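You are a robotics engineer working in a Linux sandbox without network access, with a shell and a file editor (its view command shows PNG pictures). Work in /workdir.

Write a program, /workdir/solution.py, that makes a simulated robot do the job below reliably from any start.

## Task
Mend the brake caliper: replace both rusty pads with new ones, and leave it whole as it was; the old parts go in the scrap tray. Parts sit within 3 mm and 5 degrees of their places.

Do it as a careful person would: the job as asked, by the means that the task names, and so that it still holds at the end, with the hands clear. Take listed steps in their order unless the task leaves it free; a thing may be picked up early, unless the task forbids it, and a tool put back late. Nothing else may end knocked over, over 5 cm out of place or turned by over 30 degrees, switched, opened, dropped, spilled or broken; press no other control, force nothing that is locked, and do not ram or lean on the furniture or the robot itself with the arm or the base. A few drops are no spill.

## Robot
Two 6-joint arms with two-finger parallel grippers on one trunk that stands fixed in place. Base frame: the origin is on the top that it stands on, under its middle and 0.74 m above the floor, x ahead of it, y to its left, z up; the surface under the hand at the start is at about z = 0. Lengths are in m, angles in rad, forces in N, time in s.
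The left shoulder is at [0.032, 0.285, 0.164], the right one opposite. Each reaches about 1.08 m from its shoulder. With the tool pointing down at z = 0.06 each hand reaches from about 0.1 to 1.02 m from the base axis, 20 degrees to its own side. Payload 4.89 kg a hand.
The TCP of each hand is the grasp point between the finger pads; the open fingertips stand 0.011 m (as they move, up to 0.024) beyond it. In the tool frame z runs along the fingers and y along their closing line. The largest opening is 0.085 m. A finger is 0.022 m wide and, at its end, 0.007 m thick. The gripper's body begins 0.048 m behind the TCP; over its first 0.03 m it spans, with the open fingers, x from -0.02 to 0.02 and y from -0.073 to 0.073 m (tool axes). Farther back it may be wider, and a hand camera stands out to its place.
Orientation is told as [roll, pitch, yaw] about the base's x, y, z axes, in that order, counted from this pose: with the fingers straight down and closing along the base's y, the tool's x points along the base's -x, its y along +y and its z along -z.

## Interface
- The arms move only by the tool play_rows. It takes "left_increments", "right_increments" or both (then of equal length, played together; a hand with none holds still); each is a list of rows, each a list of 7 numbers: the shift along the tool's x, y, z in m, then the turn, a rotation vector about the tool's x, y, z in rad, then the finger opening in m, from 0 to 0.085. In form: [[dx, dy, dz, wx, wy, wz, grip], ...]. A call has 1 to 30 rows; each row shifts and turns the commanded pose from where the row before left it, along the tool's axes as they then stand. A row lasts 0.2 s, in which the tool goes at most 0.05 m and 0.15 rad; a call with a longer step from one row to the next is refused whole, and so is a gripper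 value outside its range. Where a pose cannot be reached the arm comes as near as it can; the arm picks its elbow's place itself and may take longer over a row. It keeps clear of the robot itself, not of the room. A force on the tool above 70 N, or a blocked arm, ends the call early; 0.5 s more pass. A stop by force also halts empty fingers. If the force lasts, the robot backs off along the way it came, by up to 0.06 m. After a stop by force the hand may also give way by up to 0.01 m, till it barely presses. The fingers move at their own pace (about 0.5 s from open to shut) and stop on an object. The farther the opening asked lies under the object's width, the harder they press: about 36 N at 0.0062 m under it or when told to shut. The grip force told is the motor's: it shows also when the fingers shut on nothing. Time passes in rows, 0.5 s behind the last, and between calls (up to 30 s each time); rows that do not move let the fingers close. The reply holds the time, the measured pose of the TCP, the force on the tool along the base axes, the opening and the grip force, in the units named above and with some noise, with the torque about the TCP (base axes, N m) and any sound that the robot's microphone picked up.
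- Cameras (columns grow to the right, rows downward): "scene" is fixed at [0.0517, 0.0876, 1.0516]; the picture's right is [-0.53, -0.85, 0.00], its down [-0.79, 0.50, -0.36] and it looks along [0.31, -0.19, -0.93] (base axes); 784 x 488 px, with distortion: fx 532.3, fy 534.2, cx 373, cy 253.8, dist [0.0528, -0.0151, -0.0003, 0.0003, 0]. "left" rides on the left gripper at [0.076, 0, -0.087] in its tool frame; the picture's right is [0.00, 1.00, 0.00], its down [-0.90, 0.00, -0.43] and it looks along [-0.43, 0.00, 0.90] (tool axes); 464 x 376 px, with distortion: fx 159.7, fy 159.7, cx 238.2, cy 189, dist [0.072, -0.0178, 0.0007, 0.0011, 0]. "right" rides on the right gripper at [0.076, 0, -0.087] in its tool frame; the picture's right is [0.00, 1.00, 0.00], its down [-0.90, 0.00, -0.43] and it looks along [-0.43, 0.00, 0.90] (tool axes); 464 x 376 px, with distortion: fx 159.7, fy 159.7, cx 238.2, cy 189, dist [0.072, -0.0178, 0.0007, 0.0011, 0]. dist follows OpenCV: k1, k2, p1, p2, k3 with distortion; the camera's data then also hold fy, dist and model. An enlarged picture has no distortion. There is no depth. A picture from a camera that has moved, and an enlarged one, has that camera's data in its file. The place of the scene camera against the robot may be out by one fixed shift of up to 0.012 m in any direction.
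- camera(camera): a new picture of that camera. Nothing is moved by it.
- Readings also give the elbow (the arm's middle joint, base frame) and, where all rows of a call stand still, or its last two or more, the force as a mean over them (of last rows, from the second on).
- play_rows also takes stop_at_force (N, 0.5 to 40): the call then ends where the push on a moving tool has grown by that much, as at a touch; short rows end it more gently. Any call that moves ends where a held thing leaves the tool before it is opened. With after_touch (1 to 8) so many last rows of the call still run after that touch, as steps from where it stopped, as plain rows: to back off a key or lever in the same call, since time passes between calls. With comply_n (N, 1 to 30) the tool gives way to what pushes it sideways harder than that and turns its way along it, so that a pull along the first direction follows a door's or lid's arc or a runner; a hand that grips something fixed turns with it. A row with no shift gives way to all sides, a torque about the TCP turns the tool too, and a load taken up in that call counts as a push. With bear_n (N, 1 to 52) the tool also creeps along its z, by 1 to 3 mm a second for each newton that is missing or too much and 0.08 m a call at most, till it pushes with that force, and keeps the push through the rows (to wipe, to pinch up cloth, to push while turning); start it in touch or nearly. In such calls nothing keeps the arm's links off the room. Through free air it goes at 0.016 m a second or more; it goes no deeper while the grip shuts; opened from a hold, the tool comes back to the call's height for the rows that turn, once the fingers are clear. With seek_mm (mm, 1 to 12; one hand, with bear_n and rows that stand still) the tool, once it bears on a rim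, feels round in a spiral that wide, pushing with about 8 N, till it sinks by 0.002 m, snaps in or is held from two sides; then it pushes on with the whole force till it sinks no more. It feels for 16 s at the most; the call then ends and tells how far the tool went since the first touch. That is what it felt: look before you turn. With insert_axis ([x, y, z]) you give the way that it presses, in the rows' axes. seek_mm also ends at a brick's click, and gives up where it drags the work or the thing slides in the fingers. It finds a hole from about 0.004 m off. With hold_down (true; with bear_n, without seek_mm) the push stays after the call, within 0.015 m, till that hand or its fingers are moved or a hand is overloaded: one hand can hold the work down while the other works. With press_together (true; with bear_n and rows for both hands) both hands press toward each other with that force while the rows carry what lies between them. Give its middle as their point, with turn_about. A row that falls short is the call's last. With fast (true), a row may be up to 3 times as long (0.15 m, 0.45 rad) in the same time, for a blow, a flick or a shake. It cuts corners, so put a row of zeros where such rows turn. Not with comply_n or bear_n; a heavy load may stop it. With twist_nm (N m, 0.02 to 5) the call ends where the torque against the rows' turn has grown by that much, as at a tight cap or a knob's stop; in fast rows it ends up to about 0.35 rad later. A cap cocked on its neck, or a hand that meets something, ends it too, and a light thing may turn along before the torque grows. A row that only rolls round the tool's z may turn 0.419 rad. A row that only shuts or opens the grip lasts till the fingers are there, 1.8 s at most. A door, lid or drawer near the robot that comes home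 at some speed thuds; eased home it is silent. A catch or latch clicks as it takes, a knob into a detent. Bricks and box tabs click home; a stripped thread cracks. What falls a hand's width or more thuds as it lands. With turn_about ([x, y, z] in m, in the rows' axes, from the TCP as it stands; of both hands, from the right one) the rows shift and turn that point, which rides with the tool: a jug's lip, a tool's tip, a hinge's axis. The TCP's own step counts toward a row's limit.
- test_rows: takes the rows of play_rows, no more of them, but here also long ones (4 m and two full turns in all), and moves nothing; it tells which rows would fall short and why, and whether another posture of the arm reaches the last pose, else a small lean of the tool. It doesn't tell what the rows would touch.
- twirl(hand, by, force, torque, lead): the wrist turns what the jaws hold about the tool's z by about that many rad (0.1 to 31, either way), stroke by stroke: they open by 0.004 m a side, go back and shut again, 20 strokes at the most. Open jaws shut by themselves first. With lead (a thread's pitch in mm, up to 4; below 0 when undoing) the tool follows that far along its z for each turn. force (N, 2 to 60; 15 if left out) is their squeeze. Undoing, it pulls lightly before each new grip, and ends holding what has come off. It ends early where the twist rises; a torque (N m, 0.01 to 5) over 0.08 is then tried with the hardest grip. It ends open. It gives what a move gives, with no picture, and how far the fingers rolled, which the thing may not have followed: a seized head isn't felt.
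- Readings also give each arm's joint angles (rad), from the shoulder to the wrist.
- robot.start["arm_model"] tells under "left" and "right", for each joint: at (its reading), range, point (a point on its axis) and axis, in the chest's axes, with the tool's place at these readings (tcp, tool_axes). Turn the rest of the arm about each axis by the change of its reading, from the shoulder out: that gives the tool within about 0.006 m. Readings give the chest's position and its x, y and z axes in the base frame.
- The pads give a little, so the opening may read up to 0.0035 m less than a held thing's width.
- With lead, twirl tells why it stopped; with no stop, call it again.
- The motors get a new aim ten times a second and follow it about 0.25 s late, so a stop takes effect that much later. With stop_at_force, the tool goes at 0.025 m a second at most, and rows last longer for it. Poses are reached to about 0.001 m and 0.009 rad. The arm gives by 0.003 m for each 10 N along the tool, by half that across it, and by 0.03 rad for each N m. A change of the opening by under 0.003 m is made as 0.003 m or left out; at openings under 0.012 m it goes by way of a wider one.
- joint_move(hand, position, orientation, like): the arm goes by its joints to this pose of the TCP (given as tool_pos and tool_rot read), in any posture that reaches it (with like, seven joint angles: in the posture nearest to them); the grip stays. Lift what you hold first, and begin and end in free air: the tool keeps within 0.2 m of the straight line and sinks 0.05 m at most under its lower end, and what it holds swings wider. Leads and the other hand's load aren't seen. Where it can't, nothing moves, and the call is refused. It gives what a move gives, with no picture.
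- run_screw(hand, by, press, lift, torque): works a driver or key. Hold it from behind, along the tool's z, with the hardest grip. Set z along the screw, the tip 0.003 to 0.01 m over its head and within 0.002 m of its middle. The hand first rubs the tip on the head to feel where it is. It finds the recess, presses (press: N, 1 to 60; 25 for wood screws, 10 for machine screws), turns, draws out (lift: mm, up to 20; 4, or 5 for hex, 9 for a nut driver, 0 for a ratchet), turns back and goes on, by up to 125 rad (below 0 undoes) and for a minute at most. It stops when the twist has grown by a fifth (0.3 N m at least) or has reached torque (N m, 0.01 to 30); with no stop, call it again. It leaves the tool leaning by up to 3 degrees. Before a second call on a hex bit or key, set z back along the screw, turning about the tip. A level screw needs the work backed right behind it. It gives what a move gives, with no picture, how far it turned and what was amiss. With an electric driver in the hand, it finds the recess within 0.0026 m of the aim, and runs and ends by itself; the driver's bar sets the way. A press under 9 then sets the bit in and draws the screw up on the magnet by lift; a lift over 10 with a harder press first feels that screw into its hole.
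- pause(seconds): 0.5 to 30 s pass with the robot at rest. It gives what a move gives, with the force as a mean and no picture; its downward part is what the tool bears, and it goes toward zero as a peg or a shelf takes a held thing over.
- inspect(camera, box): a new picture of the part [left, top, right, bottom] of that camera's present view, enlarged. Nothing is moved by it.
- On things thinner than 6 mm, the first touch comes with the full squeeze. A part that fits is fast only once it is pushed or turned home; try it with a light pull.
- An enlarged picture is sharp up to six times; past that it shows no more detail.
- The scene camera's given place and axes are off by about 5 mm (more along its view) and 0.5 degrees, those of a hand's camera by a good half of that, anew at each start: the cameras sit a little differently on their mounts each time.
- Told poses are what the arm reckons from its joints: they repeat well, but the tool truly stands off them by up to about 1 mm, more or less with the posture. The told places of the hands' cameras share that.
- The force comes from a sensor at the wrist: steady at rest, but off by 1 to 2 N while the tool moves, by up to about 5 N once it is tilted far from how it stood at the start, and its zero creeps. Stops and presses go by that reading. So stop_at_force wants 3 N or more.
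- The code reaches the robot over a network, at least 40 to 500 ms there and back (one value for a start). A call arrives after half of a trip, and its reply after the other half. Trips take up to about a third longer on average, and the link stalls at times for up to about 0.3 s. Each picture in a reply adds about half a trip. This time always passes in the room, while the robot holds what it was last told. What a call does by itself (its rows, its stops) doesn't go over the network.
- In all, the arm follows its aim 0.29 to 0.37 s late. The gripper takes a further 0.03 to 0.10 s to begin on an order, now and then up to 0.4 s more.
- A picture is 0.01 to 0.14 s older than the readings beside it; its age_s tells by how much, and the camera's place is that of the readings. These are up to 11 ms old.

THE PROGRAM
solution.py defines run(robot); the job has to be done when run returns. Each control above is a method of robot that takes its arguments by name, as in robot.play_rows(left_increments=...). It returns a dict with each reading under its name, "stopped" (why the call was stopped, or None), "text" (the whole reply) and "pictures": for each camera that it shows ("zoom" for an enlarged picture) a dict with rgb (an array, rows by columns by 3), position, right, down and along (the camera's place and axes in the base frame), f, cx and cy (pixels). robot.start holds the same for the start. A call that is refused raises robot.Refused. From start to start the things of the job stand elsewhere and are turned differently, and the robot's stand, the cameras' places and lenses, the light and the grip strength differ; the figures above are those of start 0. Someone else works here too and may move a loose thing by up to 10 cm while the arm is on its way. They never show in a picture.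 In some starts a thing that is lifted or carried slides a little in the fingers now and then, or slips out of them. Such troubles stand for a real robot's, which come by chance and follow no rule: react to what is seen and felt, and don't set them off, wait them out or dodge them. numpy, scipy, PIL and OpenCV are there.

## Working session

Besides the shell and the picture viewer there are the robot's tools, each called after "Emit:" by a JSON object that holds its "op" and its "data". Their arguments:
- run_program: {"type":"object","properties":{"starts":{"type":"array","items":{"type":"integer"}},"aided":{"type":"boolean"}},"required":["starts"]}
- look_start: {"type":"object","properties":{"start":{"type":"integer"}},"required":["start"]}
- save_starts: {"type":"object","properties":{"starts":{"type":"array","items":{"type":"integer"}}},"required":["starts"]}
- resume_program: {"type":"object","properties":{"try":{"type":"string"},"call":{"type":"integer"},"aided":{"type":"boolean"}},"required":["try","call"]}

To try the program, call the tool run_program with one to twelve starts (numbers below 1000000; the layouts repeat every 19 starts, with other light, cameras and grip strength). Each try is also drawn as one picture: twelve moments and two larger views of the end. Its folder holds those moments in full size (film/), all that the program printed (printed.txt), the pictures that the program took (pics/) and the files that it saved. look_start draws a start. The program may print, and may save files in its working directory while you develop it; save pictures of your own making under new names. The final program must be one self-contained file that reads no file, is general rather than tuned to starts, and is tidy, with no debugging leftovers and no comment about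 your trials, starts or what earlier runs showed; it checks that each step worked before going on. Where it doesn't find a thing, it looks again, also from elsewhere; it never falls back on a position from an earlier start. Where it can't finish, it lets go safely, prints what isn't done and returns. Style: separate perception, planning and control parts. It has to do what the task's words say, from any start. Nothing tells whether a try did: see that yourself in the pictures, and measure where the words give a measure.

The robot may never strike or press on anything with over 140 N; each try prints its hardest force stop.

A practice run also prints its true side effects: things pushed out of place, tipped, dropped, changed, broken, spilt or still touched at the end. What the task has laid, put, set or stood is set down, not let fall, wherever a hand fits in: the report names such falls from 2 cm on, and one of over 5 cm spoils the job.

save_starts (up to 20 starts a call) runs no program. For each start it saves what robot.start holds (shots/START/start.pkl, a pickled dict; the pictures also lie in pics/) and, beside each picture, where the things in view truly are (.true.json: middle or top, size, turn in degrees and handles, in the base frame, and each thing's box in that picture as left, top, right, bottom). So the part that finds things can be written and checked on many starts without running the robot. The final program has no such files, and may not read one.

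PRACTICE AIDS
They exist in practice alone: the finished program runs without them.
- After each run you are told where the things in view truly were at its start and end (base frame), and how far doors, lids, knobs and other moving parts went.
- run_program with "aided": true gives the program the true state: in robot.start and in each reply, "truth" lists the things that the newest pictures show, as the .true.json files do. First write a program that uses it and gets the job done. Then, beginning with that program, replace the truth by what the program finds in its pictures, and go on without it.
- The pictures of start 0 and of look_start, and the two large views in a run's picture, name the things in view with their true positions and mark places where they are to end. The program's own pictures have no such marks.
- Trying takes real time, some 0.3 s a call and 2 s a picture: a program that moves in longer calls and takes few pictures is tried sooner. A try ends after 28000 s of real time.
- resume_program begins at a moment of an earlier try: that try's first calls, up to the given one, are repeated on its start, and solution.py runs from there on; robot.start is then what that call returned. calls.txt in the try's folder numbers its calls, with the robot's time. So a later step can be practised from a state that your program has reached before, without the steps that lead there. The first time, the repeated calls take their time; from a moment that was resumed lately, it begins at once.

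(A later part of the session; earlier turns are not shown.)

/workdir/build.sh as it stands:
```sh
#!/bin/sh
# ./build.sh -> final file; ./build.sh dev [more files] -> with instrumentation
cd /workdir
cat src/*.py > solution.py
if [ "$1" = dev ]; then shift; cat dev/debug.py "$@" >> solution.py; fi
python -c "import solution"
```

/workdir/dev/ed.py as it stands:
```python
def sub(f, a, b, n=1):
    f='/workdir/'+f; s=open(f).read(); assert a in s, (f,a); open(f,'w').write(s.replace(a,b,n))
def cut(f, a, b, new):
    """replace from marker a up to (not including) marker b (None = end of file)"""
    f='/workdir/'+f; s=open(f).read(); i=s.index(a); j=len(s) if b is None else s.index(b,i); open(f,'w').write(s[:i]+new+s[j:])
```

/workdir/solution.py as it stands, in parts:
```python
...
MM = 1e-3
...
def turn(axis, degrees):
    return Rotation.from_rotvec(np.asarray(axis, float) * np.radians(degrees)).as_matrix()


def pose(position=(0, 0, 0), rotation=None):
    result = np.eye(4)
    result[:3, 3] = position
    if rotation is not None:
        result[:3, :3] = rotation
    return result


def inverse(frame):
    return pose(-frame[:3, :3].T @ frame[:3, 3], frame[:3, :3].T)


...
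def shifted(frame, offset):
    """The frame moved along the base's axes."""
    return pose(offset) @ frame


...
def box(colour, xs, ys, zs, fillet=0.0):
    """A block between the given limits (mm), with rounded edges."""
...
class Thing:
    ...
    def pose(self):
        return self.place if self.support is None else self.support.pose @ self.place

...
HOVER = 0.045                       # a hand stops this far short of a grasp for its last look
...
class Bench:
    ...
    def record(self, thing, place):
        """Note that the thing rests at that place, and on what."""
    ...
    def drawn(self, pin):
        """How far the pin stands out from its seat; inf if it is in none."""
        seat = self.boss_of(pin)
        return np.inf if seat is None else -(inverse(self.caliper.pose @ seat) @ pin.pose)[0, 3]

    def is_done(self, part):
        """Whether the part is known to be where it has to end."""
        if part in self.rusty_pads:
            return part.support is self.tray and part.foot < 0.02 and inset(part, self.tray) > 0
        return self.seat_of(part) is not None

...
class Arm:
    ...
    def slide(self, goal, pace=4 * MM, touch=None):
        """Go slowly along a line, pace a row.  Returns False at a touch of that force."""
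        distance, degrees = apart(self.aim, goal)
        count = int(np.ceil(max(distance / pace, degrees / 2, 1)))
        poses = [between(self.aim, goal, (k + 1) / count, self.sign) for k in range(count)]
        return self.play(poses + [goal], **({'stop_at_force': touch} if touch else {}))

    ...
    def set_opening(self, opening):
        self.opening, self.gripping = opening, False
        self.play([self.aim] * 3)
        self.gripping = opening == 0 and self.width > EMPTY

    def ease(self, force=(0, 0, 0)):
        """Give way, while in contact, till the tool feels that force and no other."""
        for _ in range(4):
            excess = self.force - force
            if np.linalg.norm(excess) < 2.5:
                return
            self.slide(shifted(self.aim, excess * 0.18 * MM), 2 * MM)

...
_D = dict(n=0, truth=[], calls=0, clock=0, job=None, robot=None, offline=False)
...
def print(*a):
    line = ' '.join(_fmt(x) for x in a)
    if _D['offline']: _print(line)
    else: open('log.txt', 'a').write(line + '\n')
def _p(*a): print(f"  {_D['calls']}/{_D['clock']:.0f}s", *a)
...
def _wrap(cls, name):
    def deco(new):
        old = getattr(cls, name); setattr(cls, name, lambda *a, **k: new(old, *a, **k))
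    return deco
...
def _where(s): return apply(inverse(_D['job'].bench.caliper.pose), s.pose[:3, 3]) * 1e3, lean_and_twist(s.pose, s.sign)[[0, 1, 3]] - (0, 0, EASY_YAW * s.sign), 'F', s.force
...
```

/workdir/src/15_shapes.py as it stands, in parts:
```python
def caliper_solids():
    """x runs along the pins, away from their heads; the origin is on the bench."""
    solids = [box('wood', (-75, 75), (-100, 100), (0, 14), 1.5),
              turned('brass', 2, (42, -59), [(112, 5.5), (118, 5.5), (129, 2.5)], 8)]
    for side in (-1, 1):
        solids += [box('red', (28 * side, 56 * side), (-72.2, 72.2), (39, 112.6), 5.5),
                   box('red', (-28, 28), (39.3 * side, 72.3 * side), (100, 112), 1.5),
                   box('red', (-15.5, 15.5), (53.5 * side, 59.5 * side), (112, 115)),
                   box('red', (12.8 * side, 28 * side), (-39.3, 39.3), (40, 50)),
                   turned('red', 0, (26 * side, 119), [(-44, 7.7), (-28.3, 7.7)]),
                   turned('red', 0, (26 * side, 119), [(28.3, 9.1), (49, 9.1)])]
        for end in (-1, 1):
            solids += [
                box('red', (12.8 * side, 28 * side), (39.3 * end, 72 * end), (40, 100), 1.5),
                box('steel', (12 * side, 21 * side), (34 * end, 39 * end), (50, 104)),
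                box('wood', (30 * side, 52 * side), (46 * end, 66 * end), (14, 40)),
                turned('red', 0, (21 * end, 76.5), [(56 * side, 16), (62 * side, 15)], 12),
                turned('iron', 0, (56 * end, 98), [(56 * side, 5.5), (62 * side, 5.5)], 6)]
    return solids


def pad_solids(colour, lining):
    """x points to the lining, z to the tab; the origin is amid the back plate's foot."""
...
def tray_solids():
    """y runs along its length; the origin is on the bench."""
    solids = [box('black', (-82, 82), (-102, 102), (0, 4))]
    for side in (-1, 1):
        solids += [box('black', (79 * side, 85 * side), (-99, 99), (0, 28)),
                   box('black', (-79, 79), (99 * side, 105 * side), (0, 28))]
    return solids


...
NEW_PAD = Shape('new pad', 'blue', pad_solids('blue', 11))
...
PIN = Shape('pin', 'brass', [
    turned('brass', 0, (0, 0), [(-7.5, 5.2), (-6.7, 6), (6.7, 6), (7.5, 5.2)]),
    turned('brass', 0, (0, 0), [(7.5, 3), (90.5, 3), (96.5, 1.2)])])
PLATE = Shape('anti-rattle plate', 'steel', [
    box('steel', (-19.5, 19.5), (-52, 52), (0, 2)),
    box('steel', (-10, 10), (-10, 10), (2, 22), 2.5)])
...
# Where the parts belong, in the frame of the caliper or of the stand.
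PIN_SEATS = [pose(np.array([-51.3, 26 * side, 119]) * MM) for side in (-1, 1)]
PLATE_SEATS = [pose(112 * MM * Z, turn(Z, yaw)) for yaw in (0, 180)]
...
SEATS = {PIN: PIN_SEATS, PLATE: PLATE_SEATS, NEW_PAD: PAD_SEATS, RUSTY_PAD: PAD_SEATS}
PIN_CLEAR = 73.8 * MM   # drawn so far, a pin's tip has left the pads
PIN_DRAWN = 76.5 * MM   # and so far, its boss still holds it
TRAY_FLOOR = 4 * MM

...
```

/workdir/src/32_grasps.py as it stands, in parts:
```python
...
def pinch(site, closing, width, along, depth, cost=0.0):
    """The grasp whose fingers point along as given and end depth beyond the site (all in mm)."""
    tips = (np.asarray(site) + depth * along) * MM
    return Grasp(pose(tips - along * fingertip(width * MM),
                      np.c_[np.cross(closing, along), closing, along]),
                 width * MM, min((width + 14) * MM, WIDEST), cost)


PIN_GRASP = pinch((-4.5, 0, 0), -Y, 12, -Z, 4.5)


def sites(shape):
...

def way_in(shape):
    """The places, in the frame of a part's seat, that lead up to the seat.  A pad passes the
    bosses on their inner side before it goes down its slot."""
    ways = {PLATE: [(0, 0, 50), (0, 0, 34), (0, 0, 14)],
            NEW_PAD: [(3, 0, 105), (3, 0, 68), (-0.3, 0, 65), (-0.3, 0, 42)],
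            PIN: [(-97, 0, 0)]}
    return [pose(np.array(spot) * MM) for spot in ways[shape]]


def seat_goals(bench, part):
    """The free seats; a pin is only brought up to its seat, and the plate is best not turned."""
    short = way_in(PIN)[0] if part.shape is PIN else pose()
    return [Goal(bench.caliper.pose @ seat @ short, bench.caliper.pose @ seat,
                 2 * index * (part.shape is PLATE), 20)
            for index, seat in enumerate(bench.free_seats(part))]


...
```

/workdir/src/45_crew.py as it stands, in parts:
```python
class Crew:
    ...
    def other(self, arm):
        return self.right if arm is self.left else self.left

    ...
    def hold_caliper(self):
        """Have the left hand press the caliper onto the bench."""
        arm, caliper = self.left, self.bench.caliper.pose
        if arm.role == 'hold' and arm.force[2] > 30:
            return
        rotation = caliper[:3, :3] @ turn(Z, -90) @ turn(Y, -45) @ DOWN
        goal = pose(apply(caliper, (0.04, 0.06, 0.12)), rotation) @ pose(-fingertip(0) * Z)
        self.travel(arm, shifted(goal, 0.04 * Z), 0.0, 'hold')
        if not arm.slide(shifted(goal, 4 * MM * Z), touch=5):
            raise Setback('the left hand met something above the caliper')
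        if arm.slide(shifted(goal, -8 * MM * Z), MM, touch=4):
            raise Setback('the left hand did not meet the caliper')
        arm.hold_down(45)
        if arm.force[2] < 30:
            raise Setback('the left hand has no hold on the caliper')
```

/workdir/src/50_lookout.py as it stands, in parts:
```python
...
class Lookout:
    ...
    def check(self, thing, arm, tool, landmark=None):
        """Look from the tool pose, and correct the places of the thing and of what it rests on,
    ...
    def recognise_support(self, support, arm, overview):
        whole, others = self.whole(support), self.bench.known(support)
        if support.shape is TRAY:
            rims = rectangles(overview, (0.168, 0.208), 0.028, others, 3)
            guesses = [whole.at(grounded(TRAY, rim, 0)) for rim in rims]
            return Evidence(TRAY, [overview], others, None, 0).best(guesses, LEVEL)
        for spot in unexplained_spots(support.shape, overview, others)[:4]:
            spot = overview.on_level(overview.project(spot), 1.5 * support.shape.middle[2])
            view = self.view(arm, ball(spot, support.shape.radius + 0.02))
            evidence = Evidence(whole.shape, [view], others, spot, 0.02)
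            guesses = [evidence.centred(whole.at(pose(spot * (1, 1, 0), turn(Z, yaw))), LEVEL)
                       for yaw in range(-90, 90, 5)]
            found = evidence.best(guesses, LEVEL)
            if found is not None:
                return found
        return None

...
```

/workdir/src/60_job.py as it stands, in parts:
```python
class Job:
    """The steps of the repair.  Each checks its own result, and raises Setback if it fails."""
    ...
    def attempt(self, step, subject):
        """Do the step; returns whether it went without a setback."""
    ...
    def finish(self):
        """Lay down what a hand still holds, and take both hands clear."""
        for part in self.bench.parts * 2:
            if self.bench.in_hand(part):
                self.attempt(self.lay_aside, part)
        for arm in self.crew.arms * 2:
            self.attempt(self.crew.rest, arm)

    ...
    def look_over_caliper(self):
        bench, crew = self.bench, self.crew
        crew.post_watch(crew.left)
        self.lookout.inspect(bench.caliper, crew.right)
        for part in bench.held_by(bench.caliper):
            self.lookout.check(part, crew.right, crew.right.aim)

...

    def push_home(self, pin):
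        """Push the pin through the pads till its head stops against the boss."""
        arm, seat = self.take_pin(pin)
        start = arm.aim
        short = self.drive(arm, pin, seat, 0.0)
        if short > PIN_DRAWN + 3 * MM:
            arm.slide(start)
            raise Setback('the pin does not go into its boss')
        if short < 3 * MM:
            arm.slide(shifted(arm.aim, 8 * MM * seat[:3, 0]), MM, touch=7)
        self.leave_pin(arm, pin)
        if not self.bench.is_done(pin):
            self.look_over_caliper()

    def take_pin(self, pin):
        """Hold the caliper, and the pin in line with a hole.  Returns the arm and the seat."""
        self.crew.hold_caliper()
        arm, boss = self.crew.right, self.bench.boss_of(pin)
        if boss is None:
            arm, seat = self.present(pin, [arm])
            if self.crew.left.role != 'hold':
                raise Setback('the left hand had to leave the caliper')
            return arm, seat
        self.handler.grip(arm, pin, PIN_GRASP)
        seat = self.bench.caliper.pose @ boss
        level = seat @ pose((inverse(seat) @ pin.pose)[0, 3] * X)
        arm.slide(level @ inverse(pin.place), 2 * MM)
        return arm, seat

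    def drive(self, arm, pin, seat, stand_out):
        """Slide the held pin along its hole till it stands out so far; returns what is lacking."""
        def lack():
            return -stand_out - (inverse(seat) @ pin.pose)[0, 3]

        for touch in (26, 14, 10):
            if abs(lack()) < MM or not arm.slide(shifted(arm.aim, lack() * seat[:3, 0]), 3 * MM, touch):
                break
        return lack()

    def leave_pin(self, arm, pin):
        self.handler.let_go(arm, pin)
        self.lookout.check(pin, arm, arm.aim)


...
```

```bash
cd /workdir && cp solution.py bak/s015.py && cat dev/ed.py && cat > /tmp/e.py <<'E'
from ed import *
f='src/15_shapes.py'
cut(f,"    solids = [box('black', (-82, 82)","    return solids\n\n\nCALIPER","""    solids = [box('black', (-80, 80), (-100, 100), (0, 4))]
    for side in (-1, 1):
        solids += [box('black', (78 * side, 82.5 * side), (-98, 98), (0, 28)),
                   box('black', (-78, 78), (98 * side, 102.5 * side), (0, 28))]
""")
sub(f,"[-51.3, 26 * side, 119]","[-51, 26 * side, 119]")
cut(f,"PIN_CLEAR =","TRAY_FLOOR","""PIN_DRAWN = 76 * MM      # standing out so far, a pin is still held by its boss
PIN_CLEAR = 73.8 * MM    # so far, its tip has left the pads
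PIN_GUIDED = 31 * MM     # so far, its tip is close before the far pad
PIN_THREADED = 12 * MM   # and so far, its tip is in the far boss
""")
sub('src/50_lookout.py',"(0.168, 0.208)","(0.165, 0.205)")
f='src/32_grasps.py'
sub(f,"PIN_GRASP = pinch((-4.5, 0, 0), -Y, 12, -Z, 4.5)\n","PIN_GRASP = pinch((-4.5, 0, 0), -Y, 12, -Z, 4.5)\nPIN_PRESS = pinch((-18.5, 0, 0), -Y, 0, -Z, 6).pose   # shut fingers against the pin's head\n")
cut(f,"def way_in","def seat_goals",'''def way_in(shape):
    """The places, in the frame of a part's seat, that lead up to the seat.  A pad passes the bosses
    on their inner side before it goes down its slot.  The plate goes between the pads one edge
    after the other, since they may lean toward each other."""
    ways = {PLATE: [(0, 50, 0), (2.5, 44, -18), (2.5, 31, -18), (-2.5, 29, -18), (-2.5, 20, -18),
                    (0, 14, 0)],
            NEW_PAD: [(3, 105, 0), (3, 68, 0), (-0.3, 65, 0), (-0.3, 42, 0), (0.5, 12, 0)],
            PIN: [(-97, 0, 0)]}
    return [pose((x * MM, 0, z * MM), turn(Y, tilt)) for x, z, tilt in ways[shape]]


''')
sub('src/45_crew.py',"(0.04, 0.06, 0.12)","(0.018, 0.06, 0.12)")
f='src/60_job.py'
cut(f,"    def push_home","    def take_pin",'''    def push_home(self, pin):
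        """Push the pin through the pads till its head stops against the boss."""
        arm, seat = self.take_pin(pin)
        if self.bench.drawn(pin) > PIN_THREADED:
            self.drive(arm, pin, seat, PIN_GUIDED)
            self.level_pin(arm)
            self.drive(arm, pin, seat, PIN_THREADED / 2)
        self.press_home(arm, pin, seat)
        self.lookout.check(pin, arm, arm.aim)
        if not self.bench.is_done(pin):
            self.look_over_caliper()

''')
cut(f,"        for touch in (26, 14, 10):","    def leave_pin",'''        for stroke, touch in ((0.012, 30), (0.1, 8), (0.1, 8)):
            step = np.clip(lack(), -stroke, stroke)
            goal = shifted(arm.aim, step * seat[:3, 0])
            if abs(step) < 0.7 * MM or not arm.slide(goal, 4 * MM, touch):
                break
        return lack()

    def level_pin(self, arm):
        """Feel how far the boss lets the held pin's head rise and sink, and keep it halfway."""
        arm.ease()
        start, rises = arm.aim, []
        for way in (Z, -Z):
            arm.slide(shifted(start, 7 * MM * way), MM, touch=6)
            rises.append((arm.pose - start)[2, 3])
        arm.slide(shifted(start, np.mean(rises) * Z), MM)

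    def press_home(self, arm, pin, seat):
        """Let go of the pin, shut the fingers behind its head, and push it the rest of the way."""
        behind = seat @ pose(-(self.bench.drawn(pin) + 0.025) * X) @ PIN_PRESS
        arm.ease()
        self.bench.record(pin, pin.pose)
        arm.set_opening(PIN_GRASP.opening)
        arm.slide(behind, 6 * MM)
        arm.set_opening(0.0)
        arm.slide(seat @ pose(0.012 * X) @ PIN_PRESS, 1.5 * MM, touch=28)
        short = -(inverse(seat @ PIN_PRESS) @ arm.pose)[0, 3] * PIN_PRESS[0, 0]
        self.bench.record(pin, seat @ pose(-max(short, 0) * X))
        arm.slide(shifted(arm.aim, -0.01 * seat[:3, 0]))
        arm.slide(shifted(arm.aim, HOVER * Z), 6 * MM)

''')
E
PYTHONPATH=dev python /tmp/e.py && cat > dev/x_pin.py <<'E'
def _feel(job, arm, seat, steps, tag):
    out = []
    for d in steps:
        arm.slide(shifted(arm.aim, d * MM * seat[:3, 0]))
        f = arm.force @ seat[:3, 0]
        out.append(f'{_where(arm)[0][0]:.1f}:{f:.0f}')
        if abs(f) > 29: break
    _p(tag, *out)
@_wrap(Job, 'drive')
def _(old, s, arm, pin, seat, out):
    if out == PIN_DRAWN and not _D.get('felt'):
        _D['felt'] = 1; _feel(s, arm, seat, [-1.2] * 10, 'pull')
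    r = old(s, arm, pin, seat, out); _p('drive', f'{out * 1e3:.0f} lack {r * 1e3:.1f}', *_where(arm)); return r
@_wrap(Arm, 'slide')
def _(old, s, goal, pace=4 * MM, touch=None):
    if touch == 28 and _D['felt'] == 1:
        _D['felt'] = 2; old(s, goal, pace, 4); _feel(_D['job'], s, _D['job'].bench.caliper.pose, [1.2] * 28, 'press'); s.ease(); return False
    return old(s, goal, pace, touch)
def _main(robot):
    job = Job(robot); b = job.bench
    for t in b.supports: job.attempt(job.lookout.find, t)
    job.attempt(job.survey, None)
    for pin in b.pins:
        job.attempt(job.draw, pin); job.attempt(job.push_home, pin)
    job.finish(); print('end')
E
./build.sh dev dev/x_pin.py && python -c "
from solution import *
print(PIN_PRESS.round(4), PIN_GRASP.pose.round(4))"
```

```text
def sub(f, a, b, n=1):
    f='/workdir/'+f; s=open(f).read(); assert a in s, (f,a); open(f,'w').write(s.replace(a,b,n))
def cut(f, a, b, new):
    """replace from marker a up to (not including) marker b (None = end of file)"""
    f='/workdir/'+f; s=open(f).read(); i=s.index(a); j=len(s) if b is None else s.index(b,i); open(f,'w').write(s[:i]+new+s[j:])Traceback (most recent call last):
  File "<string>", line 3, in <module>
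    print(PIN_PRESS.round(4), PIN_GRASP.pose.round(4))
    ~~~~~^^^^^^^^^^^^^^^^^^^^^^^^^^^^^^^^^^^^^^^^^^^^^
  File "/workdir/solution.py", line 1869, in print
    line = ' '.join(_fmt(x) for x in a)
  File "/workdir/solution.py", line 1869, in <genexpr>
    line = ' '.join(_fmt(x) for x in a)
                    ~~~~^^^
  File "/workdir/solution.py", line 1867, in _fmt
    return '[' + ' '.join(f'{v:.1f}'.replace('-0.0', '0').replace('.0', '') for v in x) + ']' if isinstance(x, np.ndarray) else str(x)
                 ~~~~~~~~^^^^^^^^^^^^^^^^^^^^^^^^^^^^^^^^^^^^^^^^^^^^^^^^^^^^^^^^^^^^^^
  File "/workdir/solution.py", line 1867, in <genexpr>
    return '[' + ' '.join(f'{v:.1f}'.replace('-0.0', '0').replace('.0', '') for v in x) + ']' if isinstance(x, np.ndarray) else str(x)
                            ^^^^^^^
TypeError: unsupported format string passed to numpy.ndarray.__format__
```

```bash
cd /workdir && python - <<'E'
import sys; sys.path.insert(0,'dev')
from ed import *
sub('src/60_job.py',"-(inverse(seat @ PIN_PRESS) @ arm.pose)[0, 3] * PIN_PRESS[0, 0]","-(inverse(seat) @ arm.pose @ inverse(PIN_PRESS))[0, 3]")
E
./build.sh dev dev/x_pin.py
```

```text
(no output)
```

Emit:
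{"op": "run_program", "data": {"starts": [7,101,102,103,104,105,106,107], "aided": true}}

```text
start 7: the program ran to its end; ended at 343 s after 174 calls; force stops 0; side effects: none; picture: runs/016_start7/film.png
truly, at the start (base frame, m): new blue pad middle [0.395, -0.234, 0.054], turned -111.0 degrees; new blue pad middle [0.34, -0.213, 0.054], turned 69.0 degrees; anti-rattle plate middle [0.33, 0.04, 0.123], turned -90.0 degrees; retaining pin middle [0.324, 0.066, 0.119], turned -90.0 degrees; retaining pin middle [0.324, 0.014, 0.119], turned -90.0 degrees; rusty pad middle [0.353, 0.04, 0.096], turned -90.0 degrees; rusty pad middle [0.307, 0.04, 0.096], turned 90.0 degrees; scrap tray inside top [0.315, 0.295, 0.004], turned -90.0 degrees; leaflet middle [0.569, 0.147, 0.133], turned -89.0 degrees; scrap tray middle [0.315, 0.295, 0.014], turned -90.0 degrees; pad stand middle [0.367, -0.224, 0.017], turned -111.0 degrees; four-piston caliper middle [0.33, 0.04, 0.065], turned -90.0 degrees
truly, at the end (base frame, m): new blue pad middle [0.395, -0.234, 0.054], turned -111.0 degrees; new blue pad middle [0.34, -0.213, 0.054], turned 69.0 degrees; anti-rattle plate middle [0.331, 0.04, 0.123], turned -90.0 degrees; retaining pin middle [0.249, 0.065, 0.119], turned -90.0 degrees; retaining pin middle [0.294, 0.013, 0.12], turned -91.0 degrees; rusty pad middle [0.353, 0.04, 0.096], turned -90.0 degrees; rusty pad middle [0.308, 0.039, 0.096], turned 90.0 degrees; scrap tray inside top [0.315, 0.295, 0.004], turned -90.0 degrees; leaflet middle [0.569, 0.147, 0.133], turned -89.0 degrees; pad stand middle [0.367, -0.224, 0.017], turned -111.0 degrees; scrap tray middle [0.315, 0.295, 0.014], turned -90.0 degrees; four-piston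 caliper middle [0.331, 0.04, 0.065], turned -90.0 degrees
the right arm stopped in row 6 (right hand): the held thing  | the pin is caught | end

start 101: the program ran to its end; ended at 334 s after 190 calls; force stops 0; side effects: none; picture: runs/016_start101/film.png
truly, at the start (base frame, m): new blue pad middle [0.388, -0.231, 0.054], turned -110.0 degrees; new blue pad middle [0.334, -0.21, 0.054], turned 70.0 degrees; anti-rattle plate middle [0.28, -0.01, 0.123], turned -90.0 degrees; retaining pin middle [0.274, 0.016, 0.119], turned -90.0 degrees; retaining pin middle [0.274, -0.036, 0.119], turned -90.0 degrees; rusty pad middle [0.303, -0.01, 0.096], turned -90.0 degrees; rusty pad middle [0.257, -0.01, 0.096], turned 90.0 degrees; scrap tray inside top [0.265, 0.245, 0.004], turned -90.0 degrees; leaflet middle [0.574, -0.011, 0.133], turned -90.0 degrees; pad stand middle [0.361, -0.221, 0.017], turned -110.0 degrees; four-piston caliper middle [0.28, -0.01, 0.065], turned -90.0 degrees; firing order chart middle [0.861, -0.01, 0.133], turned 90.0 degrees
truly, at the end (base frame, m): new blue pad middle [0.388, -0.231, 0.054], turned -110.0 degrees; new blue pad middle [0.334, -0.21, 0.054], turned 70.0 degrees; anti-rattle plate middle [0.283, -0.01, 0.123], turned -89.0 degrees; retaining pin middle [0.277, 0.016, 0.12], turned -90.0 degrees; retaining pin middle [0.212, -0.037, 0.118], turned -89.0 degrees; rusty pad middle [0.306, -0.01, 0.096], turned -89.0 degrees; rusty pad middle [0.26, -0.01, 0.096], turned 91.0 degrees; scrap tray inside top [0.265, 0.245, 0.004], turned -90.0 degrees; pad stand middle [0.361, -0.221, 0.017], turned -110.0 degrees; leaflet middle [0.574, -0.011, 0.133], turned -90.0 degrees; scrap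 tray middle [0.265, 0.245, 0.014], turned -90.0 degrees
the right arm stopped in row 6 (right hand): the held thing  | end

start 102: the program ran to its end; ended at 345 s after 194 calls; force stops 0; side effects: none; picture: runs/016_start102/film.png
truly, at the start (base frame, m): new blue pad middle [0.395, -0.234, 0.054], turned -111.0 degrees; new blue pad middle [0.34, -0.213, 0.054], turned 69.0 degrees; anti-rattle plate middle [0.33, 0.04, 0.123], turned -90.0 degrees; retaining pin middle [0.324, 0.066, 0.119], turned -90.0 degrees; retaining pin middle [0.324, 0.014, 0.119], turned -90.0 degrees; rusty pad middle [0.353, 0.04, 0.096], turned -90.0 degrees; rusty pad middle [0.307, 0.04, 0.096], turned 90.0 degrees; scrap tray inside top [0.315, 0.295, 0.004], turned -90.0 degrees; leaflet middle [0.569, 0.147, 0.133], turned -89.0 degrees; pad stand middle [0.367, -0.224, 0.017], turned -111.0 degrees; four-piston caliper middle [0.33, 0.04, 0.065], turned -90.0 degrees
truly, at the end (base frame, m): new blue pad middle [0.395, -0.234, 0.054], turned -111.0 degrees; new blue pad middle [0.34, -0.213, 0.054], turned 69.0 degrees; anti-rattle plate middle [0.339, 0.041, 0.123], turned -86.0 degrees; retaining pin middle [0.331, 0.066, 0.12], turned -85.0 degrees; retaining pin middle [0.335, 0.014, 0.12], turned -86.0 degrees; rusty pad middle [0.361, 0.042, 0.096], turned -86.0 degrees; rusty pad middle [0.316, 0.039, 0.096], turned 94.0 degrees; scrap tray inside top [0.315, 0.295, 0.004], turned -90.0 degrees; leaflet middle [0.569, 0.147, 0.133], turned -89.0 degrees; pad stand middle [0.367, -0.224, 0.017], turned -111.0 degrees; scrap tray middle [0.315, 0.295, 0.014], turned -90.0 degrees; four-piston caliper middle [0.339, 0.041,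 0.065], turned -86.0 degrees
end

start 103: the program ran to its end; ended at 353 s after 184 calls; force stops 1, the hardest at 76 N; side effects: none; picture: runs/016_start103/film.png
truly, at the start (base frame, m): new blue pad middle [0.326, -0.285, 0.054], turned -94.0 degrees; new blue pad middle [0.268, -0.282, 0.054], turned 86.0 degrees; anti-rattle plate middle [0.38, -0.06, 0.123], turned -90.0 degrees; retaining pin middle [0.374, -0.034, 0.119], turned -90.0 degrees; retaining pin middle [0.374, -0.086, 0.119], turned -90.0 degrees; rusty pad middle [0.403, -0.06, 0.096], turned -90.0 degrees; rusty pad middle [0.357, -0.06, 0.096], turned 90.0 degrees; scrap tray inside top [0.365, 0.195, 0.004], turned -90.0 degrees; leaflet middle [0.64, 0.057, 0.133], turned -88.0 degrees; four-piston caliper middle [0.38, -0.06, 0.065], turned -90.0 degrees; pad stand middle [0.297, -0.283, 0.017], turned -94.0 degrees; scrap tray middle [0.365, 0.195, 0.014], turned -90.0 degrees; firing order chart middle [0.961, -0.06, 0.133], turned 90.0 degrees
truly, at the end (base frame, m): new blue pad middle [0.326, -0.285, 0.054], turned -94.0 degrees; new blue pad middle [0.268, -0.282, 0.054], turned 86.0 degrees; anti-rattle plate middle [0.388, -0.06, 0.123], turned -86.0 degrees; retaining pin middle [0.38, -0.034, 0.12], turned -87.0 degrees; retaining pin middle [0.384, -0.086, 0.12], turned -86.0 degrees; rusty pad middle [0.411, -0.058, 0.096], turned -86.0 degrees; rusty pad middle [0.365, -0.062, 0.096], turned 94.0 degrees; scrap tray inside top [0.365, 0.195, 0.004], turned -90.0 degrees; leaflet middle [0.64, 0.057, 0.133], turned -88.0 degrees; scrap tray middle [0.365, 0.195, 0.014], turned -90.0 degrees; four-piston caliper middle [0.388, -0.06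, 0.065], turned -86.0 degrees; pad stand middle [0.297, -0.283, 0.017], turned -94.0 degrees
the left arm stopped in row 9 (right hand): the force on the | the right arm did not get where it was sent | end

start 104: the program ran to its end; ended at 269 s after 157 calls; force stops 1, the hardest at 72 N; side effects: none; picture: runs/016_start104/film.png
truly, at the start (base frame, m): new blue pad middle [0.379, -0.304, 0.054], turned -78.0 degrees; new blue pad middle [0.323, -0.316, 0.054], turned 102.0 degrees; anti-rattle plate middle [0.38, -0.11, 0.123], turned -90.0 degrees; retaining pin middle [0.374, -0.084, 0.119], turned -90.0 degrees; retaining pin middle [0.374, -0.136, 0.119], turned -90.0 degrees; rusty pad middle [0.403, -0.11, 0.096], turned -90.0 degrees; rusty pad middle [0.357, -0.11, 0.096], turned 90.0 degrees; scrap tray inside top [0.365, 0.145, 0.004], turned -90.0 degrees; leaflet middle [0.646, -0.019, 0.133], turned -87.0 degrees; four-piston caliper middle [0.38, -0.11, 0.065], turned -90.0 degrees; pad stand middle [0.351, -0.31, 0.017], turned -78.0 degrees; scrap tray middle [0.365, 0.145, 0.014], turned -90.0 degrees
truly, at the end (base frame, m): new blue pad middle [0.379, -0.304, 0.054], turned -78.0 degrees; new blue pad middle [0.323, -0.316, 0.054], turned 102.0 degrees; anti-rattle plate middle [0.383, -0.109, 0.123], turned -90.0 degrees; retaining pin middle [0.377, -0.083, 0.12], turned -89.0 degrees; retaining pin middle [0.302, -0.136, 0.117], turned -89.0 degrees; rusty pad middle [0.406, -0.109, 0.096], turned -90.0 degrees; rusty pad middle [0.36, -0.11, 0.096], turned 90.0 degrees; scrap tray inside top [0.365, 0.145, 0.004], turned -90.0 degrees; four-piston caliper middle [0.383, -0.109, 0.065],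 turned -90.0 degrees; pad stand middle [0.351, -0.31, 0.017], turned -78.0 degrees; scrap tray middle [0.365, 0.145, 0.014], turned -90.0 degrees; leaflet middle [0.646, -0.019, 0.133], turned -87.0 degrees
there is no clear way for the left arm | the pin is caught | the left arm stopped in row 9 (left hand): the force on the  | the right arm did not get where it was sent | end

start 105: the program ran to its end; ended at 343 s after 193 calls; force stops 0; side effects: none; picture: runs/016_start105/film.png
truly, at the start (base frame, m): new blue pad middle [0.226, -0.187, 0.054], turned -73.0 degrees; new blue pad middle [0.17, -0.204, 0.054], turned 107.0 degrees; anti-rattle plate middle [0.33, 0.04, 0.123], turned -90.0 degrees; retaining pin middle [0.324, 0.066, 0.119], turned -90.0 degrees; retaining pin middle [0.324, 0.014, 0.119], turned -90.0 degrees; rusty pad middle [0.353, 0.04, 0.096], turned -90.0 degrees; rusty pad middle [0.307, 0.04, 0.096], turned 90.0 degrees; scrap tray inside top [0.315, 0.295, 0.004], turned -90.0 degrees; leaflet middle [0.601, 0.088, 0.133], turned -87.0 degrees; four-piston caliper middle [0.33, 0.04, 0.065], turned -90.0 degrees; scrap tray middle [0.315, 0.295, 0.014], turned -90.0 degrees
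truly, at the end (base frame, m): new blue pad middle [0.226, -0.187, 0.054], turned -73.0 degrees; new blue pad middle [0.17, -0.204, 0.054], turned 107.0 degrees; anti-rattle plate middle [0.337, 0.04, 0.123], turned -87.0 degrees; retaining pin middle [0.329, 0.065, 0.12], turned -86.0 degrees; retaining pin middle [0.332, 0.013, 0.12], turned -87.0 degrees; rusty pad middle [0.36, 0.041, 0.096], turned -87.0 degrees; rusty pad middle [0.314, 0.038, 0.096], turned 93.0 degrees; scrap tray inside top [0.315, 0.295, 0.004], turned -90.0 degrees; leaflet middle [0.601, 0.088, 0.133], turned -87.0 degrees; scrap tray middle [0.315, 0.295, 0.014], turned -90.0 degrees; four-piston caliper middle [0.337, 0.04, 0.065], turned -87.0 degrees
end

start 106: the program ran to its end; ended at 351 s after 207 calls; force stops 0; side effects: none; picture: runs/016_start106/film.png
truly, at the start (base frame, m): new blue pad middle [0.348, -0.238, 0.054], turned -62.0 degrees; new blue pad middle [0.296, -0.265, 0.054], turned 118.0 degrees; anti-rattle plate middle [0.33, -0.01, 0.123], turned -90.0 degrees; retaining pin middle [0.324, 0.016, 0.119], turned -90.0 degrees; retaining pin middle [0.324, -0.036, 0.119], turned -90.0 degrees; rusty pad middle [0.353, -0.01, 0.096], turned -90.0 degrees; rusty pad middle [0.307, -0.01, 0.096], turned 90.0 degrees; scrap tray inside top [0.315, 0.245, 0.004], turned -90.0 degrees; leaflet middle [0.583, -0.031, 0.133], turned -91.0 degrees; four-piston caliper middle [0.33, -0.01, 0.065], turned -90.0 degrees; scrap tray middle [0.315, 0.245, 0.014], turned -90.0 degrees; pad stand middle [0.322, -0.252, 0.017], turned -62.0 degrees
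truly, at the end (base frame, m): new blue pad middle [0.348, -0.238, 0.054], turned -62.0 degrees; new blue pad middle [0.296, -0.265, 0.054], turned 118.0 degrees; anti-rattle plate middle [0.339, -0.009, 0.123], turned -87.0 degrees; retaining pin middle [0.331, 0.016, 0.12], turned -87.0 degrees; retaining pin middle [0.334, -0.036, 0.12], turned -87.0 degrees; rusty pad middle [0.362, -0.008, 0.096], turned -87.0 degrees; rusty pad middle [0.316, -0.011, 0.096], turned 93.0 degrees; scrap tray inside top [0.315, 0.245, 0.004], turned -90.0 degrees; leaflet middle [0.583, -0.031, 0.133], turned -91.0 degrees; pad stand middle [0.322, -0.252, 0.017], turned -62.0 degrees; scrap tray middle [0.315, 0.245, 0.014], turned -90.0 degrees; four-piston caliper middle [0.339, -0.009, 0.065], turned -87.0 degrees
end

start 107: the program ran to its end; ended at 302 s after 164 calls; force stops 1, the hardest at 73 N; side effects: none; picture: runs/016_start107/film.png
truly, at the start (base frame, m): new blue pad middle [0.463, -0.339, 0.054], turned -123.0 degrees; new blue pad middle [0.414, -0.307, 0.054], turned 57.0 degrees; anti-rattle plate middle [0.38, -0.06, 0.123], turned -90.0 degrees; retaining pin middle [0.374, -0.034, 0.119], turned -90.0 degrees; retaining pin middle [0.374, -0.086, 0.119], turned -90.0 degrees; rusty pad middle [0.403, -0.06, 0.096], turned -90.0 degrees; rusty pad middle [0.357, -0.06, 0.096], turned 90.0 degrees; scrap tray inside top [0.365, 0.195, 0.004], turned -90.0 degrees; leaflet middle [0.64, -0.084, 0.133], turned -92.0 degrees; four-piston caliper middle [0.38, -0.06, 0.065], turned -90.0 degrees; pad stand middle [0.439, -0.323, 0.017], turned -123.0 degrees; scrap tray middle [0.365, 0.195, 0.014], turned -90.0 degrees
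truly, at the end (base frame, m): new blue pad middle [0.463, -0.339, 0.054], turned -123.0 degrees; new blue pad middle [0.414, -0.307, 0.054], turned 57.0 degrees; anti-rattle plate middle [0.388, -0.059, 0.123], turned -87.0 degrees; retaining pin middle [0.381, -0.034, 0.119], turned -87.0 degrees; retaining pin middle [0.383, -0.086, 0.12], turned -87.0 degrees; rusty pad middle [0.411, -0.058, 0.096], turned -87.0 degrees; rusty pad middle [0.365, -0.061, 0.096], turned 93.0 degrees; scrap tray inside top [0.365, 0.195, 0.004], turned -90.0 degrees; pad stand middle [0.439, -0.323, 0.017], turned -123.0 degrees; leaflet middle [0.64, -0.084, 0.133], turned -92.0 degrees; scrap tray middle [0.365, 0.195, 0.014], turned -90.0 degrees; four-piston caliper middle [0.388, -0.059, 0.065], turned -87.0 degrees
the pin is not where it was expected | the pin is not where it was expected | the pin is not where it was expected | the left arm stopped in row 9 (right hand): the force on the | the right arm did not get where it was sent | end
```

```bash
cd /workdir && for s in 7 101 103 104 107; do echo "== $s"; grep -vE "fit (caliper|pad|scrap)|mount|jaws 2[0-9]>" runs/016_start$s/log.txt | sed 's/ y-[0-9]* t/ t/; s/ F \[.*//' | cut -c1-260; done
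```

```text
== 7
  35/84s touch left [347 117.1 136.9]
  44/100s fit pin v2 0.67/0.58 [-51.1 -26.3 119.6] [3.7 2.6 1] err [-0.3 0.2 -1.4] t90
  50/113s right jaws 0>12.1 24N [-55.4 -25.8 139.6] [0 0 180.4]
  61/129s pull -55.4:4 -55.7:10 -55.8:12 -56.8:13 -57.8:13 -58.8:13 -59.8:13 -61.1:13 -62.3:13 -63.7:13
  64/136s drive 76 lack 1.5 [-133.3 -26.3 138.9] [0 -0.6 180.5]
  71/147s fit pin v2 0.75/0.58 [-127.9 -26.3 116.4] [1.4 -2.6 0] err [-0.7 0.2 0.5] t92
  75/152s fit pin v2 0.76/0.75 [-127.5 -26 115.8] [-32.2 -3.1 -1.1] err [0 -0.4 1.3] t93
  82/167s right jaws 0>12.1 25N [-132.5 -26.1 134.8] [-0.2 -1.9 180]
  86/175s drive 31 lack -0.8 [-85.5 -26.3 137.3] [-0.3 0.6 180]
  91/183s touch right [245.5 13.5 140]
  92/186s touch right [245.4 13.2 136.1]
  95/192s drive 6 lack -0.3 [-60.8 -26.1 137.6] [0 1.2 180.4]
  102/204s right jaws 0>12.1 25N [-100.1 -25.7 136.9] [0.1 0.4 180.3]
  103/206s touch right [230 13.9 136.9]
  131/246s press -100.1:-3 -100.0:-6 -99.9:-9 -99.4:-14 -98.8:-14 -97.4:-14 -96.2:-14 -95.2:-15 -93.9:-16 -93.2:-15 -92.6:-16 -90.6:-16 -89.7:-16 -88.3:-16 -87.2:-16 -86.2:-17 -85.0:-16 -83.7:-15 -81.8:-15 -81.2:-16 -80.2:-16 -79.1:-16 -77.7:-16 -76.6:-16 -75.
  137/256s STOP the held thing left the tool; the comman right [249 13.6 166.8]
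  the right arm stopped in row 6 (right hand): the held thing left the tool; the commanded pose is now the measured one
  141/262s fit pin v2 0.66/0.53 [-50.7 25.6 120.1] [5.9 2.8 1.3] err [0.5 0.8 -0.9] t90
  145/272s right jaws 0>12.1 25N [-54.9 26 140.4] [0.2 0.7 180.8]
  149/282s drive 76 lack 1.7 [-133.3 26.3 139] [0.2 -0.4 180.3]
  156/292s fit pin v2 0.70/0.74 [-126.3 25.9 118.3] [-18.6 -3.4 -0.7] err [-0.2 -0.4 2] t91
  162/308s fit pin v2 0.63/0.61 [-126.6 26.3 118.9] [-4.6 -1.4 -0.4] err [0.1 0.9 1.1] t91
  167/320s right jaws 0>12.1 25N [-131.4 26.2 137.7] [0 0 0.7]
  168/322s touch right [200.1 65.1 151.6]
  the pin is caught
end
  174/343s END cpu 15s wall 554s
== 101
  35/79s touch left [298.9 66.1 136.1]
  44/94s fit pin v2 0.62/0.71 [-50.6 -26.5 119.2] [6.1 -3.2 1.9] err [0.6 0.7 2.8] t90
  49/105s right jaws 0>11.9 29N [-55.1 -26.1 138.7] [0.1 -0.1 180.4]
  60/118s pull -55.1:4 -55.2:7 -55.3:11 -55.5:14 -56.4:14 -57.4:14 -59.1:15 -59.9:16 -61.6:15 -62.7:15
  62/124s drive 76 lack 0.3 [-132.1 -25.8 139.3] [0.2 -0.9 179.8]
  69/133s fit pin v2 0.82/0.81 [-127 -25.9 117.1] [-16.4 -1.4 -0.4] err [1.1 -0.2 0.2] t91
  73/137s fit pin v2 0.77/0.77 [-126.8 -25.9 116.8] [10.5 -2 0.1] err [1.4 0.1 0.3] t91
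  80/150s right jaws 0>11.9 29N [-131.7 -26.1 135.1] [0 -1.3 179.8]
  84/157s drive 31 lack -0.9 [-85.3 -26 136.5] [-0.2 0.9 179.9]
  90/169s touch right [195.2 -35.7 133.4]
  93/174s drive 6 lack -0.1 [-61.2 -25.7 136.7] [-0.2 0.6 179.8]
  99/184s right jaws 0>11.9 28N [-100.1 -25.7 136.8] [-0.1 0 180.2]
  100/185s touch right [180.6 -35.6 136.7]
  128/218s press -100.1:-2 -100.0:-5 -100.3:-8 -99.4:-13 -98.9:-13 -94.8:-5 -94.8:-9 -94.6:-12 -93.5:-13 -92.7:-13 -90.7:-13 -89.8:-12 -88.5:-12 -87.7:-13 -86.0:-13 -85.2:-13 -84.1:-13 -82.6:-12 -81.8:-13 -80.5:-13 -79.2:-13 -78.4:-13 -76.7:-13 -75.5:-14 -74.7
  133/226s STOP the held thing left the tool; the comman right [199.8 -35.7 167.2]
  the right arm stopped in row 6 (right hand): the held thing left the tool; the commanded pose is now the measured one
  137/231s fit pin v2 0.71/0.56 [-50.3 25.4 120.7] [6.6 4.2 1.3] err [0.8 0.6 -1.5] t90
  144/244s right jaws 0>11.9 29N [-54.9 26 139.6] [0.1 0.8 180.2]
  147/251s drive 76 lack 0.4 [-132.1 26.3 138.2] [0.1 -0.5 180]
  154/260s fit pin v2 0.74/0.71 [-126.6 26.1 112.9] [8 -5.6 0.4] err [1.3 0.1 1.3] t95
  158/265s fit pin v2 0.78/0.78 [-125.8 25.5 114.1] [-27.8 -5.3 -0.9] err [2.1 -0.1 2.2] t95
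  165/278s right jaws 0>11.9 28N [-131.7 25.4 133.8] [0.2 -2.7 180.8]
  168/284s drive 31 lack -0.2 [-86 25.7 138] [-0.1 0.9 180.4]
  172/292s touch right [196 15.9 136.1]
  176/298s drive 6 lack -1.0 [-60.4 26.3 139.2] [-0.1 0.5 179.9]
  181/306s right jaws 0>0.0 24N [-99.5 26.5 136.4] [0 -0.3 179.9]
  182/313s touch right [213 15.8 136.8]
  187/319s fit pin v2 0.65/0.58 [-49.8 25.3 120.6] [-19.2 3.8 2.1] err [1 0.3 -2.6] t91
end
  190/334s END cpu 15s wall 510s
== 103
  35/82s touch left [398.3 16.1 137]
  44/98s fit pin v2 0.57/0.71 [-51.7 -26.5 117.4] [3.6 -5.8 2.1] err [-0.8 0.5 3] t90
  48/108s right jaws 0>12.0 43N [-56.9 -26.6 137.5] [0.1 -1 180.5]
  59/122s pull -56.6:5 -56.7:8 -58.2:9 -59.0:9 -60.8:9 -61.6:9 -62.6:9 -64.2:9 -65.3:9 -66.4:9
  61/127s drive 76 lack 0.1 [-131.8 -26.7 138.9] [-0.1 -0.5 180.5]
  68/137s fit pin v2 0.74/0.76 [-126 -26.3 120.2] [-6.1 0.8 0.4] err [1.1 -0.6 -0.4] t89
  71/140s fit pin v2 0.74/0.76 [-126.3 -26.6 119.5] [-16.1 0.8 0.6] err [0.8 -0.8 -1.2] t89
  75/150s right jaws 0>12.0 43N [-130.9 -26.9 138.8] [0 0.4 180]
  78/156s drive 31 lack -0.6 [-85.8 -25.7 137.4] [0 0.3 180.1]
  82/162s touch right [294.7 -86.4 141.2]
  83/165s touch right [294.5 -86.1 134.3]
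  86/171s drive 6 lack -0.5 [-60.9 -25.5 137.2] [0 0.4 179.8]
  91/180s right jaws 0>0.0 33N [-100.1 -26 136.3] [0 0 179.7]
  92/185s touch right [304.9 -86.7 136.3]
  114/213s press -75.7:-2 -75.6:-6 -75.4:-10 -74.1:-10 -72.9:-12 -71.7:-10 -70.5:-12 -69.3:-10 -69.2:-14 -69.1:-17 -67.2:-18 -67.1:-22 -65.0:-19 -64.9:-22 -64.8:-25 -61.7:-20 -61.6:-22 -61.4:-28 -59.1:-23 -58.9:-25 -58.8:-28 -58.3:-31
  123/225s fit pin v2 0.58/0.67 [-51.1 -26 117] [1.5 -5 1.1] err [-0.4 -0.3 1] t91
  127/234s fit pin v2 0.70/0.62 [-49.5 26.1 121.7] [-7 1.5 0.5] err [2.1 0 1.5] t90
  133/247s right jaws 0>12.0 43N [-53.5 26.2 141.1] [0.3 1.7 183.3]
  136/255s drive 76 lack 0.3 [-131.9 26.7 139.2] [0.2 -0.4 183.2]
  144/266s fit pin v2 0.83/0.92 [-126.5 27.5 107.1] [35.2 -8.5 1.9] err [1.1 0.3 0.7] t99
  148/271s fit pin v2 0.80/0.91 [-126.8 27.2 105.7] [31.6 -9.4 2.1] err [0.6 0 0] t99
  155/285s right jaws 0>12.0 43N [-134.4 27.9 124] [0.2 -8.1 182.8]
  158/292s drive 31 lack 0.3 [-86.6 26.1 137.3] [-0.1 0.5 183.5]
  163/300s touch right [300.5 -39.9 142]
  164/302s touch right [301.2 -39.8 136.3]
  167/308s drive 6 lack 0.3 [-61.5 26.3 138.8] [0.1 0.8 183.9]
  173/318s right jaws 0>0.0 33N [-101.2 25.6 136.2] [0.1 0.1 183.9]
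  174/324s touch right [317.7 -39.1 136.7]
  179/332s fit pin v2 0.57/0.70 [-51.1 26.5 116.5] [-4.7 -5.6 0.3] err [0.2 -0.2 0.8] t91
  181/340s STOP the force on the tool passed its limit a left [397 17.1 285.7]
  the left arm stopped in row 9 (right hand): the force on the tool passed its limit at 76 N (the readings are from after the stop) (hand on the other arm); the commanded pose is now the measured one
  the right arm did not get where it was sent
end
  184/353s END cpu 18s wall 621s
== 104
  there is no clear way for the left arm
  15/33s touch left [398.9 -33.2 136.9]
  25/52s fit pin v2 0.73/0.65 [-51 -25.8 120.7] [0.1 -0.6 0.6] err [-4.4 -1.3 2.2] t90
  32/64s right jaws 0>12.0 25N [-54.4 -24.4 141.2] [0.3 1 180]
  43/76s pull -54.9:2 -54.8:4 -54.9:8 -55.0:11 -56.0:12 -57.4:13 -58.4:13 -59.8:12 -60.7:13 -62.7:12
  45/82s drive 76 lack -0.3 [-131.5 -25.5 139.9] [0 -0.8 180.1]
  53/91s fit pin v2 0.69/0.83 [-125 -27.2 120.3] [17.8 -1.9 1.8] err [-3.8 -0.5 3] t91
  59/104s fit pin v2 0.64/0.62 [-127.3 -27.6 120.2] [-10.2 1.4 0.9] err [4.1 2.5 0.1] t91
  66/116s right jaws 0>12.0 25N [-131.7 -27.8 139.3] [0.1 0.9 0.8]
  67/118s touch right [254.4 -135.3 153.4]
  the pin is caught
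  77/141s fit pin v2 0.70/0.59 [-52.3 26.4 118.4] [3.5 -2.3 0.5] err [-5.8 -1.7 1.2] t90
  84/153s right jaws 0>12.0 25N [-56.4 27.9 137.8] [0.4 -0.8 180.1]
  88/161s drive 76 lack 1.2 [-132.9 26 138] [0.1 -0.7 180.5]
  95/169s fit pin v2 0.77/0.87 [-125.7 23.9 120.9] [32.4 0.9 1.3] err [-4.2 -1.8 1.5] t90
  99/173s fit pin v2 0.74/0.82 [-125.7 23.8 121] [11.7 0.2 1.9] err [-4.1 -1.7 2] t90
  106/184s right jaws 0>12.0 24N [-129.3 24.5 140.4] [-0.3 1.7 181.6]
  110/191s drive 31 lack -0.2 [-86 26.9 137.4] [0 0.8 180.3]
  113/196s touch right [289.6 -84.9 143]
  114/198s touch right [289.8 -85.2 136.1]
  118/205s drive 6 lack -0.1 [-61.2 27.3 139.1] [0.2 0.5 180.3]
  124/213s right jaws 0>0.0 20N [-100.8 25.8 136.9] [-0.1 -0.3 180.1]
  125/218s touch right [302 -87.2 137]
  143/238s press -73.9:-3 -73.8:-7 -73.6:-10 -72.8:-11 -71.2:-12 -70.7:-12 -69.0:-12 -68.5:-12 -66.9:-12 -65.3:-12 -64.6:-12 -64.3:-17 -64.3:-18 -64.1:-25 -63.8:-28 -61.9:-25 -61.7:-28 -61.6:-31
  152/249s fit pin v2 0.60/0.71 [-49.4 25.6 123.2] [2.4 0.2 2.4] err [-3.1 -1.2 3.1] t91
  154/257s STOP the force on the tool passed its limit a left [395.8 -27.4 286.9]
  the left arm stopped in row 9 (left hand): the force on the tool passed its limit at 72 N (the readings are from after the stop) (hand on the other arm); the commanded pose is now the measured one
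  the right arm did not get where it was sent
end
  157/269s END cpu 15s wall 484s
== 107
  35/77s touch left [398.1 16.2 137]
  44/93s fit pin v2 0.58/0.62 [-52 -26.7 117.1] [5.1 -4.1 1.9] err [-1.2 0.7 1.4] t90
  51/106s right jaws 0>12.0 42N [-57.3 -26.5 136.5] [0.1 -1.2 180.2]
  62/120s pull -56.9:3 -56.9:6 -57.0:11 -57.5:15 -58.3:16 -59.1:16 -60.4:16 -61.8:17 -63.3:17 -63.8:18
  65/126s drive 76 lack -0.2 [-131.6 -26 139.5] [0 -1.1 179.7]
  74/138s fit pin v2 0.64/0.70 [-124.4 -25.5 121.7] [-9.3 3.1 -0.7] err [-0.2 0 -0.7] t89
  78/143s fit pin v2 0.66/0.82 [-124.2 -25.5 121.4] [-6.1 1.7 -0.2] err [0.1 0.8 0.1] t89
  85/156s right jaws 0>12.0 41N [-128.2 -25.1 141.6] [0 1.5 179.2]
  88/162s drive 31 lack -0.0 [-86.2 -26.2 136.9] [-0.1 0.8 179.7]
  92/169s touch right [293.4 -85.7 142.8]
  93/172s touch right [293.5 -85.4 135.3]
  97/179s drive 6 lack -0.6 [-60.6 -26.2 138] [0 0.8 179.7]
  103/190s right jaws 0>0.0 32N [-99.9 -26.1 135.3] [-0.1 -0.1 179.6]
  104/194s touch right [303.6 -85.6 135.7]
  126/221s press -76.1:-4 -75.9:-8 -75.8:-11 -75.7:-14 -75.5:-18 -74.6:-18 -73.5:-18 -71.6:-18 -70.9:-18 -69.5:-19 -68.7:-19 -66.9:-20 -66.8:-22 -64.7:-19 -64.6:-22 -64.2:-26 -61.1:-20 -61.0:-23 -60.8:-25 -58.5:-21 -58.3:-26 -58.2:-29
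  135/233s REJECT pin v2 0.53/0.58 [-51.6 -26.1 115.7] [8.5 0.5 1.4] err [-1 0.7 -4.6] t91
  the pin is not where it was expected
  139/242s REJECT pin v2 0.54/0.51 [-51.4 26 118.3] [3.3 -1.4 0.4] err [-0.7 0.6 0.4] t90
  the pin is not where it was expected
  143/250s fit pin v2 0.57/0.59 [-52 25.7 117.4] [-2.7 -4 1.4] err [-1.4 1.2 1.4] t90
  147/259s right jaws 0>12.0 42N [-57 26.3 136.8] [0.1 -1 183.4]
  152/267s right jaws 0>0.0 32N [-95 26.9 136.7] [-0.2 -0.2 182.9]
  153/273s touch right [318 -35.7 136.2]
  158/280s REJECT pin v2 0.49/0.60 [-51 25.9 116.5] [2 -4.9 1.7] err [-1.1 1.3 1.4] t90
  the pin is not where it was expected
  160/288s STOP the force on the tool passed its limit a left [396.1 19.8 285.1]
  the left arm stopped in row 9 (right hand): the force on the tool passed its limit at 73 N (the readings are from after the stop) (hand on the other arm); the commanded pose is now the measured one
  the right arm did not get where it was sent
end
  164/302s END cpu 15s wall 512s
```

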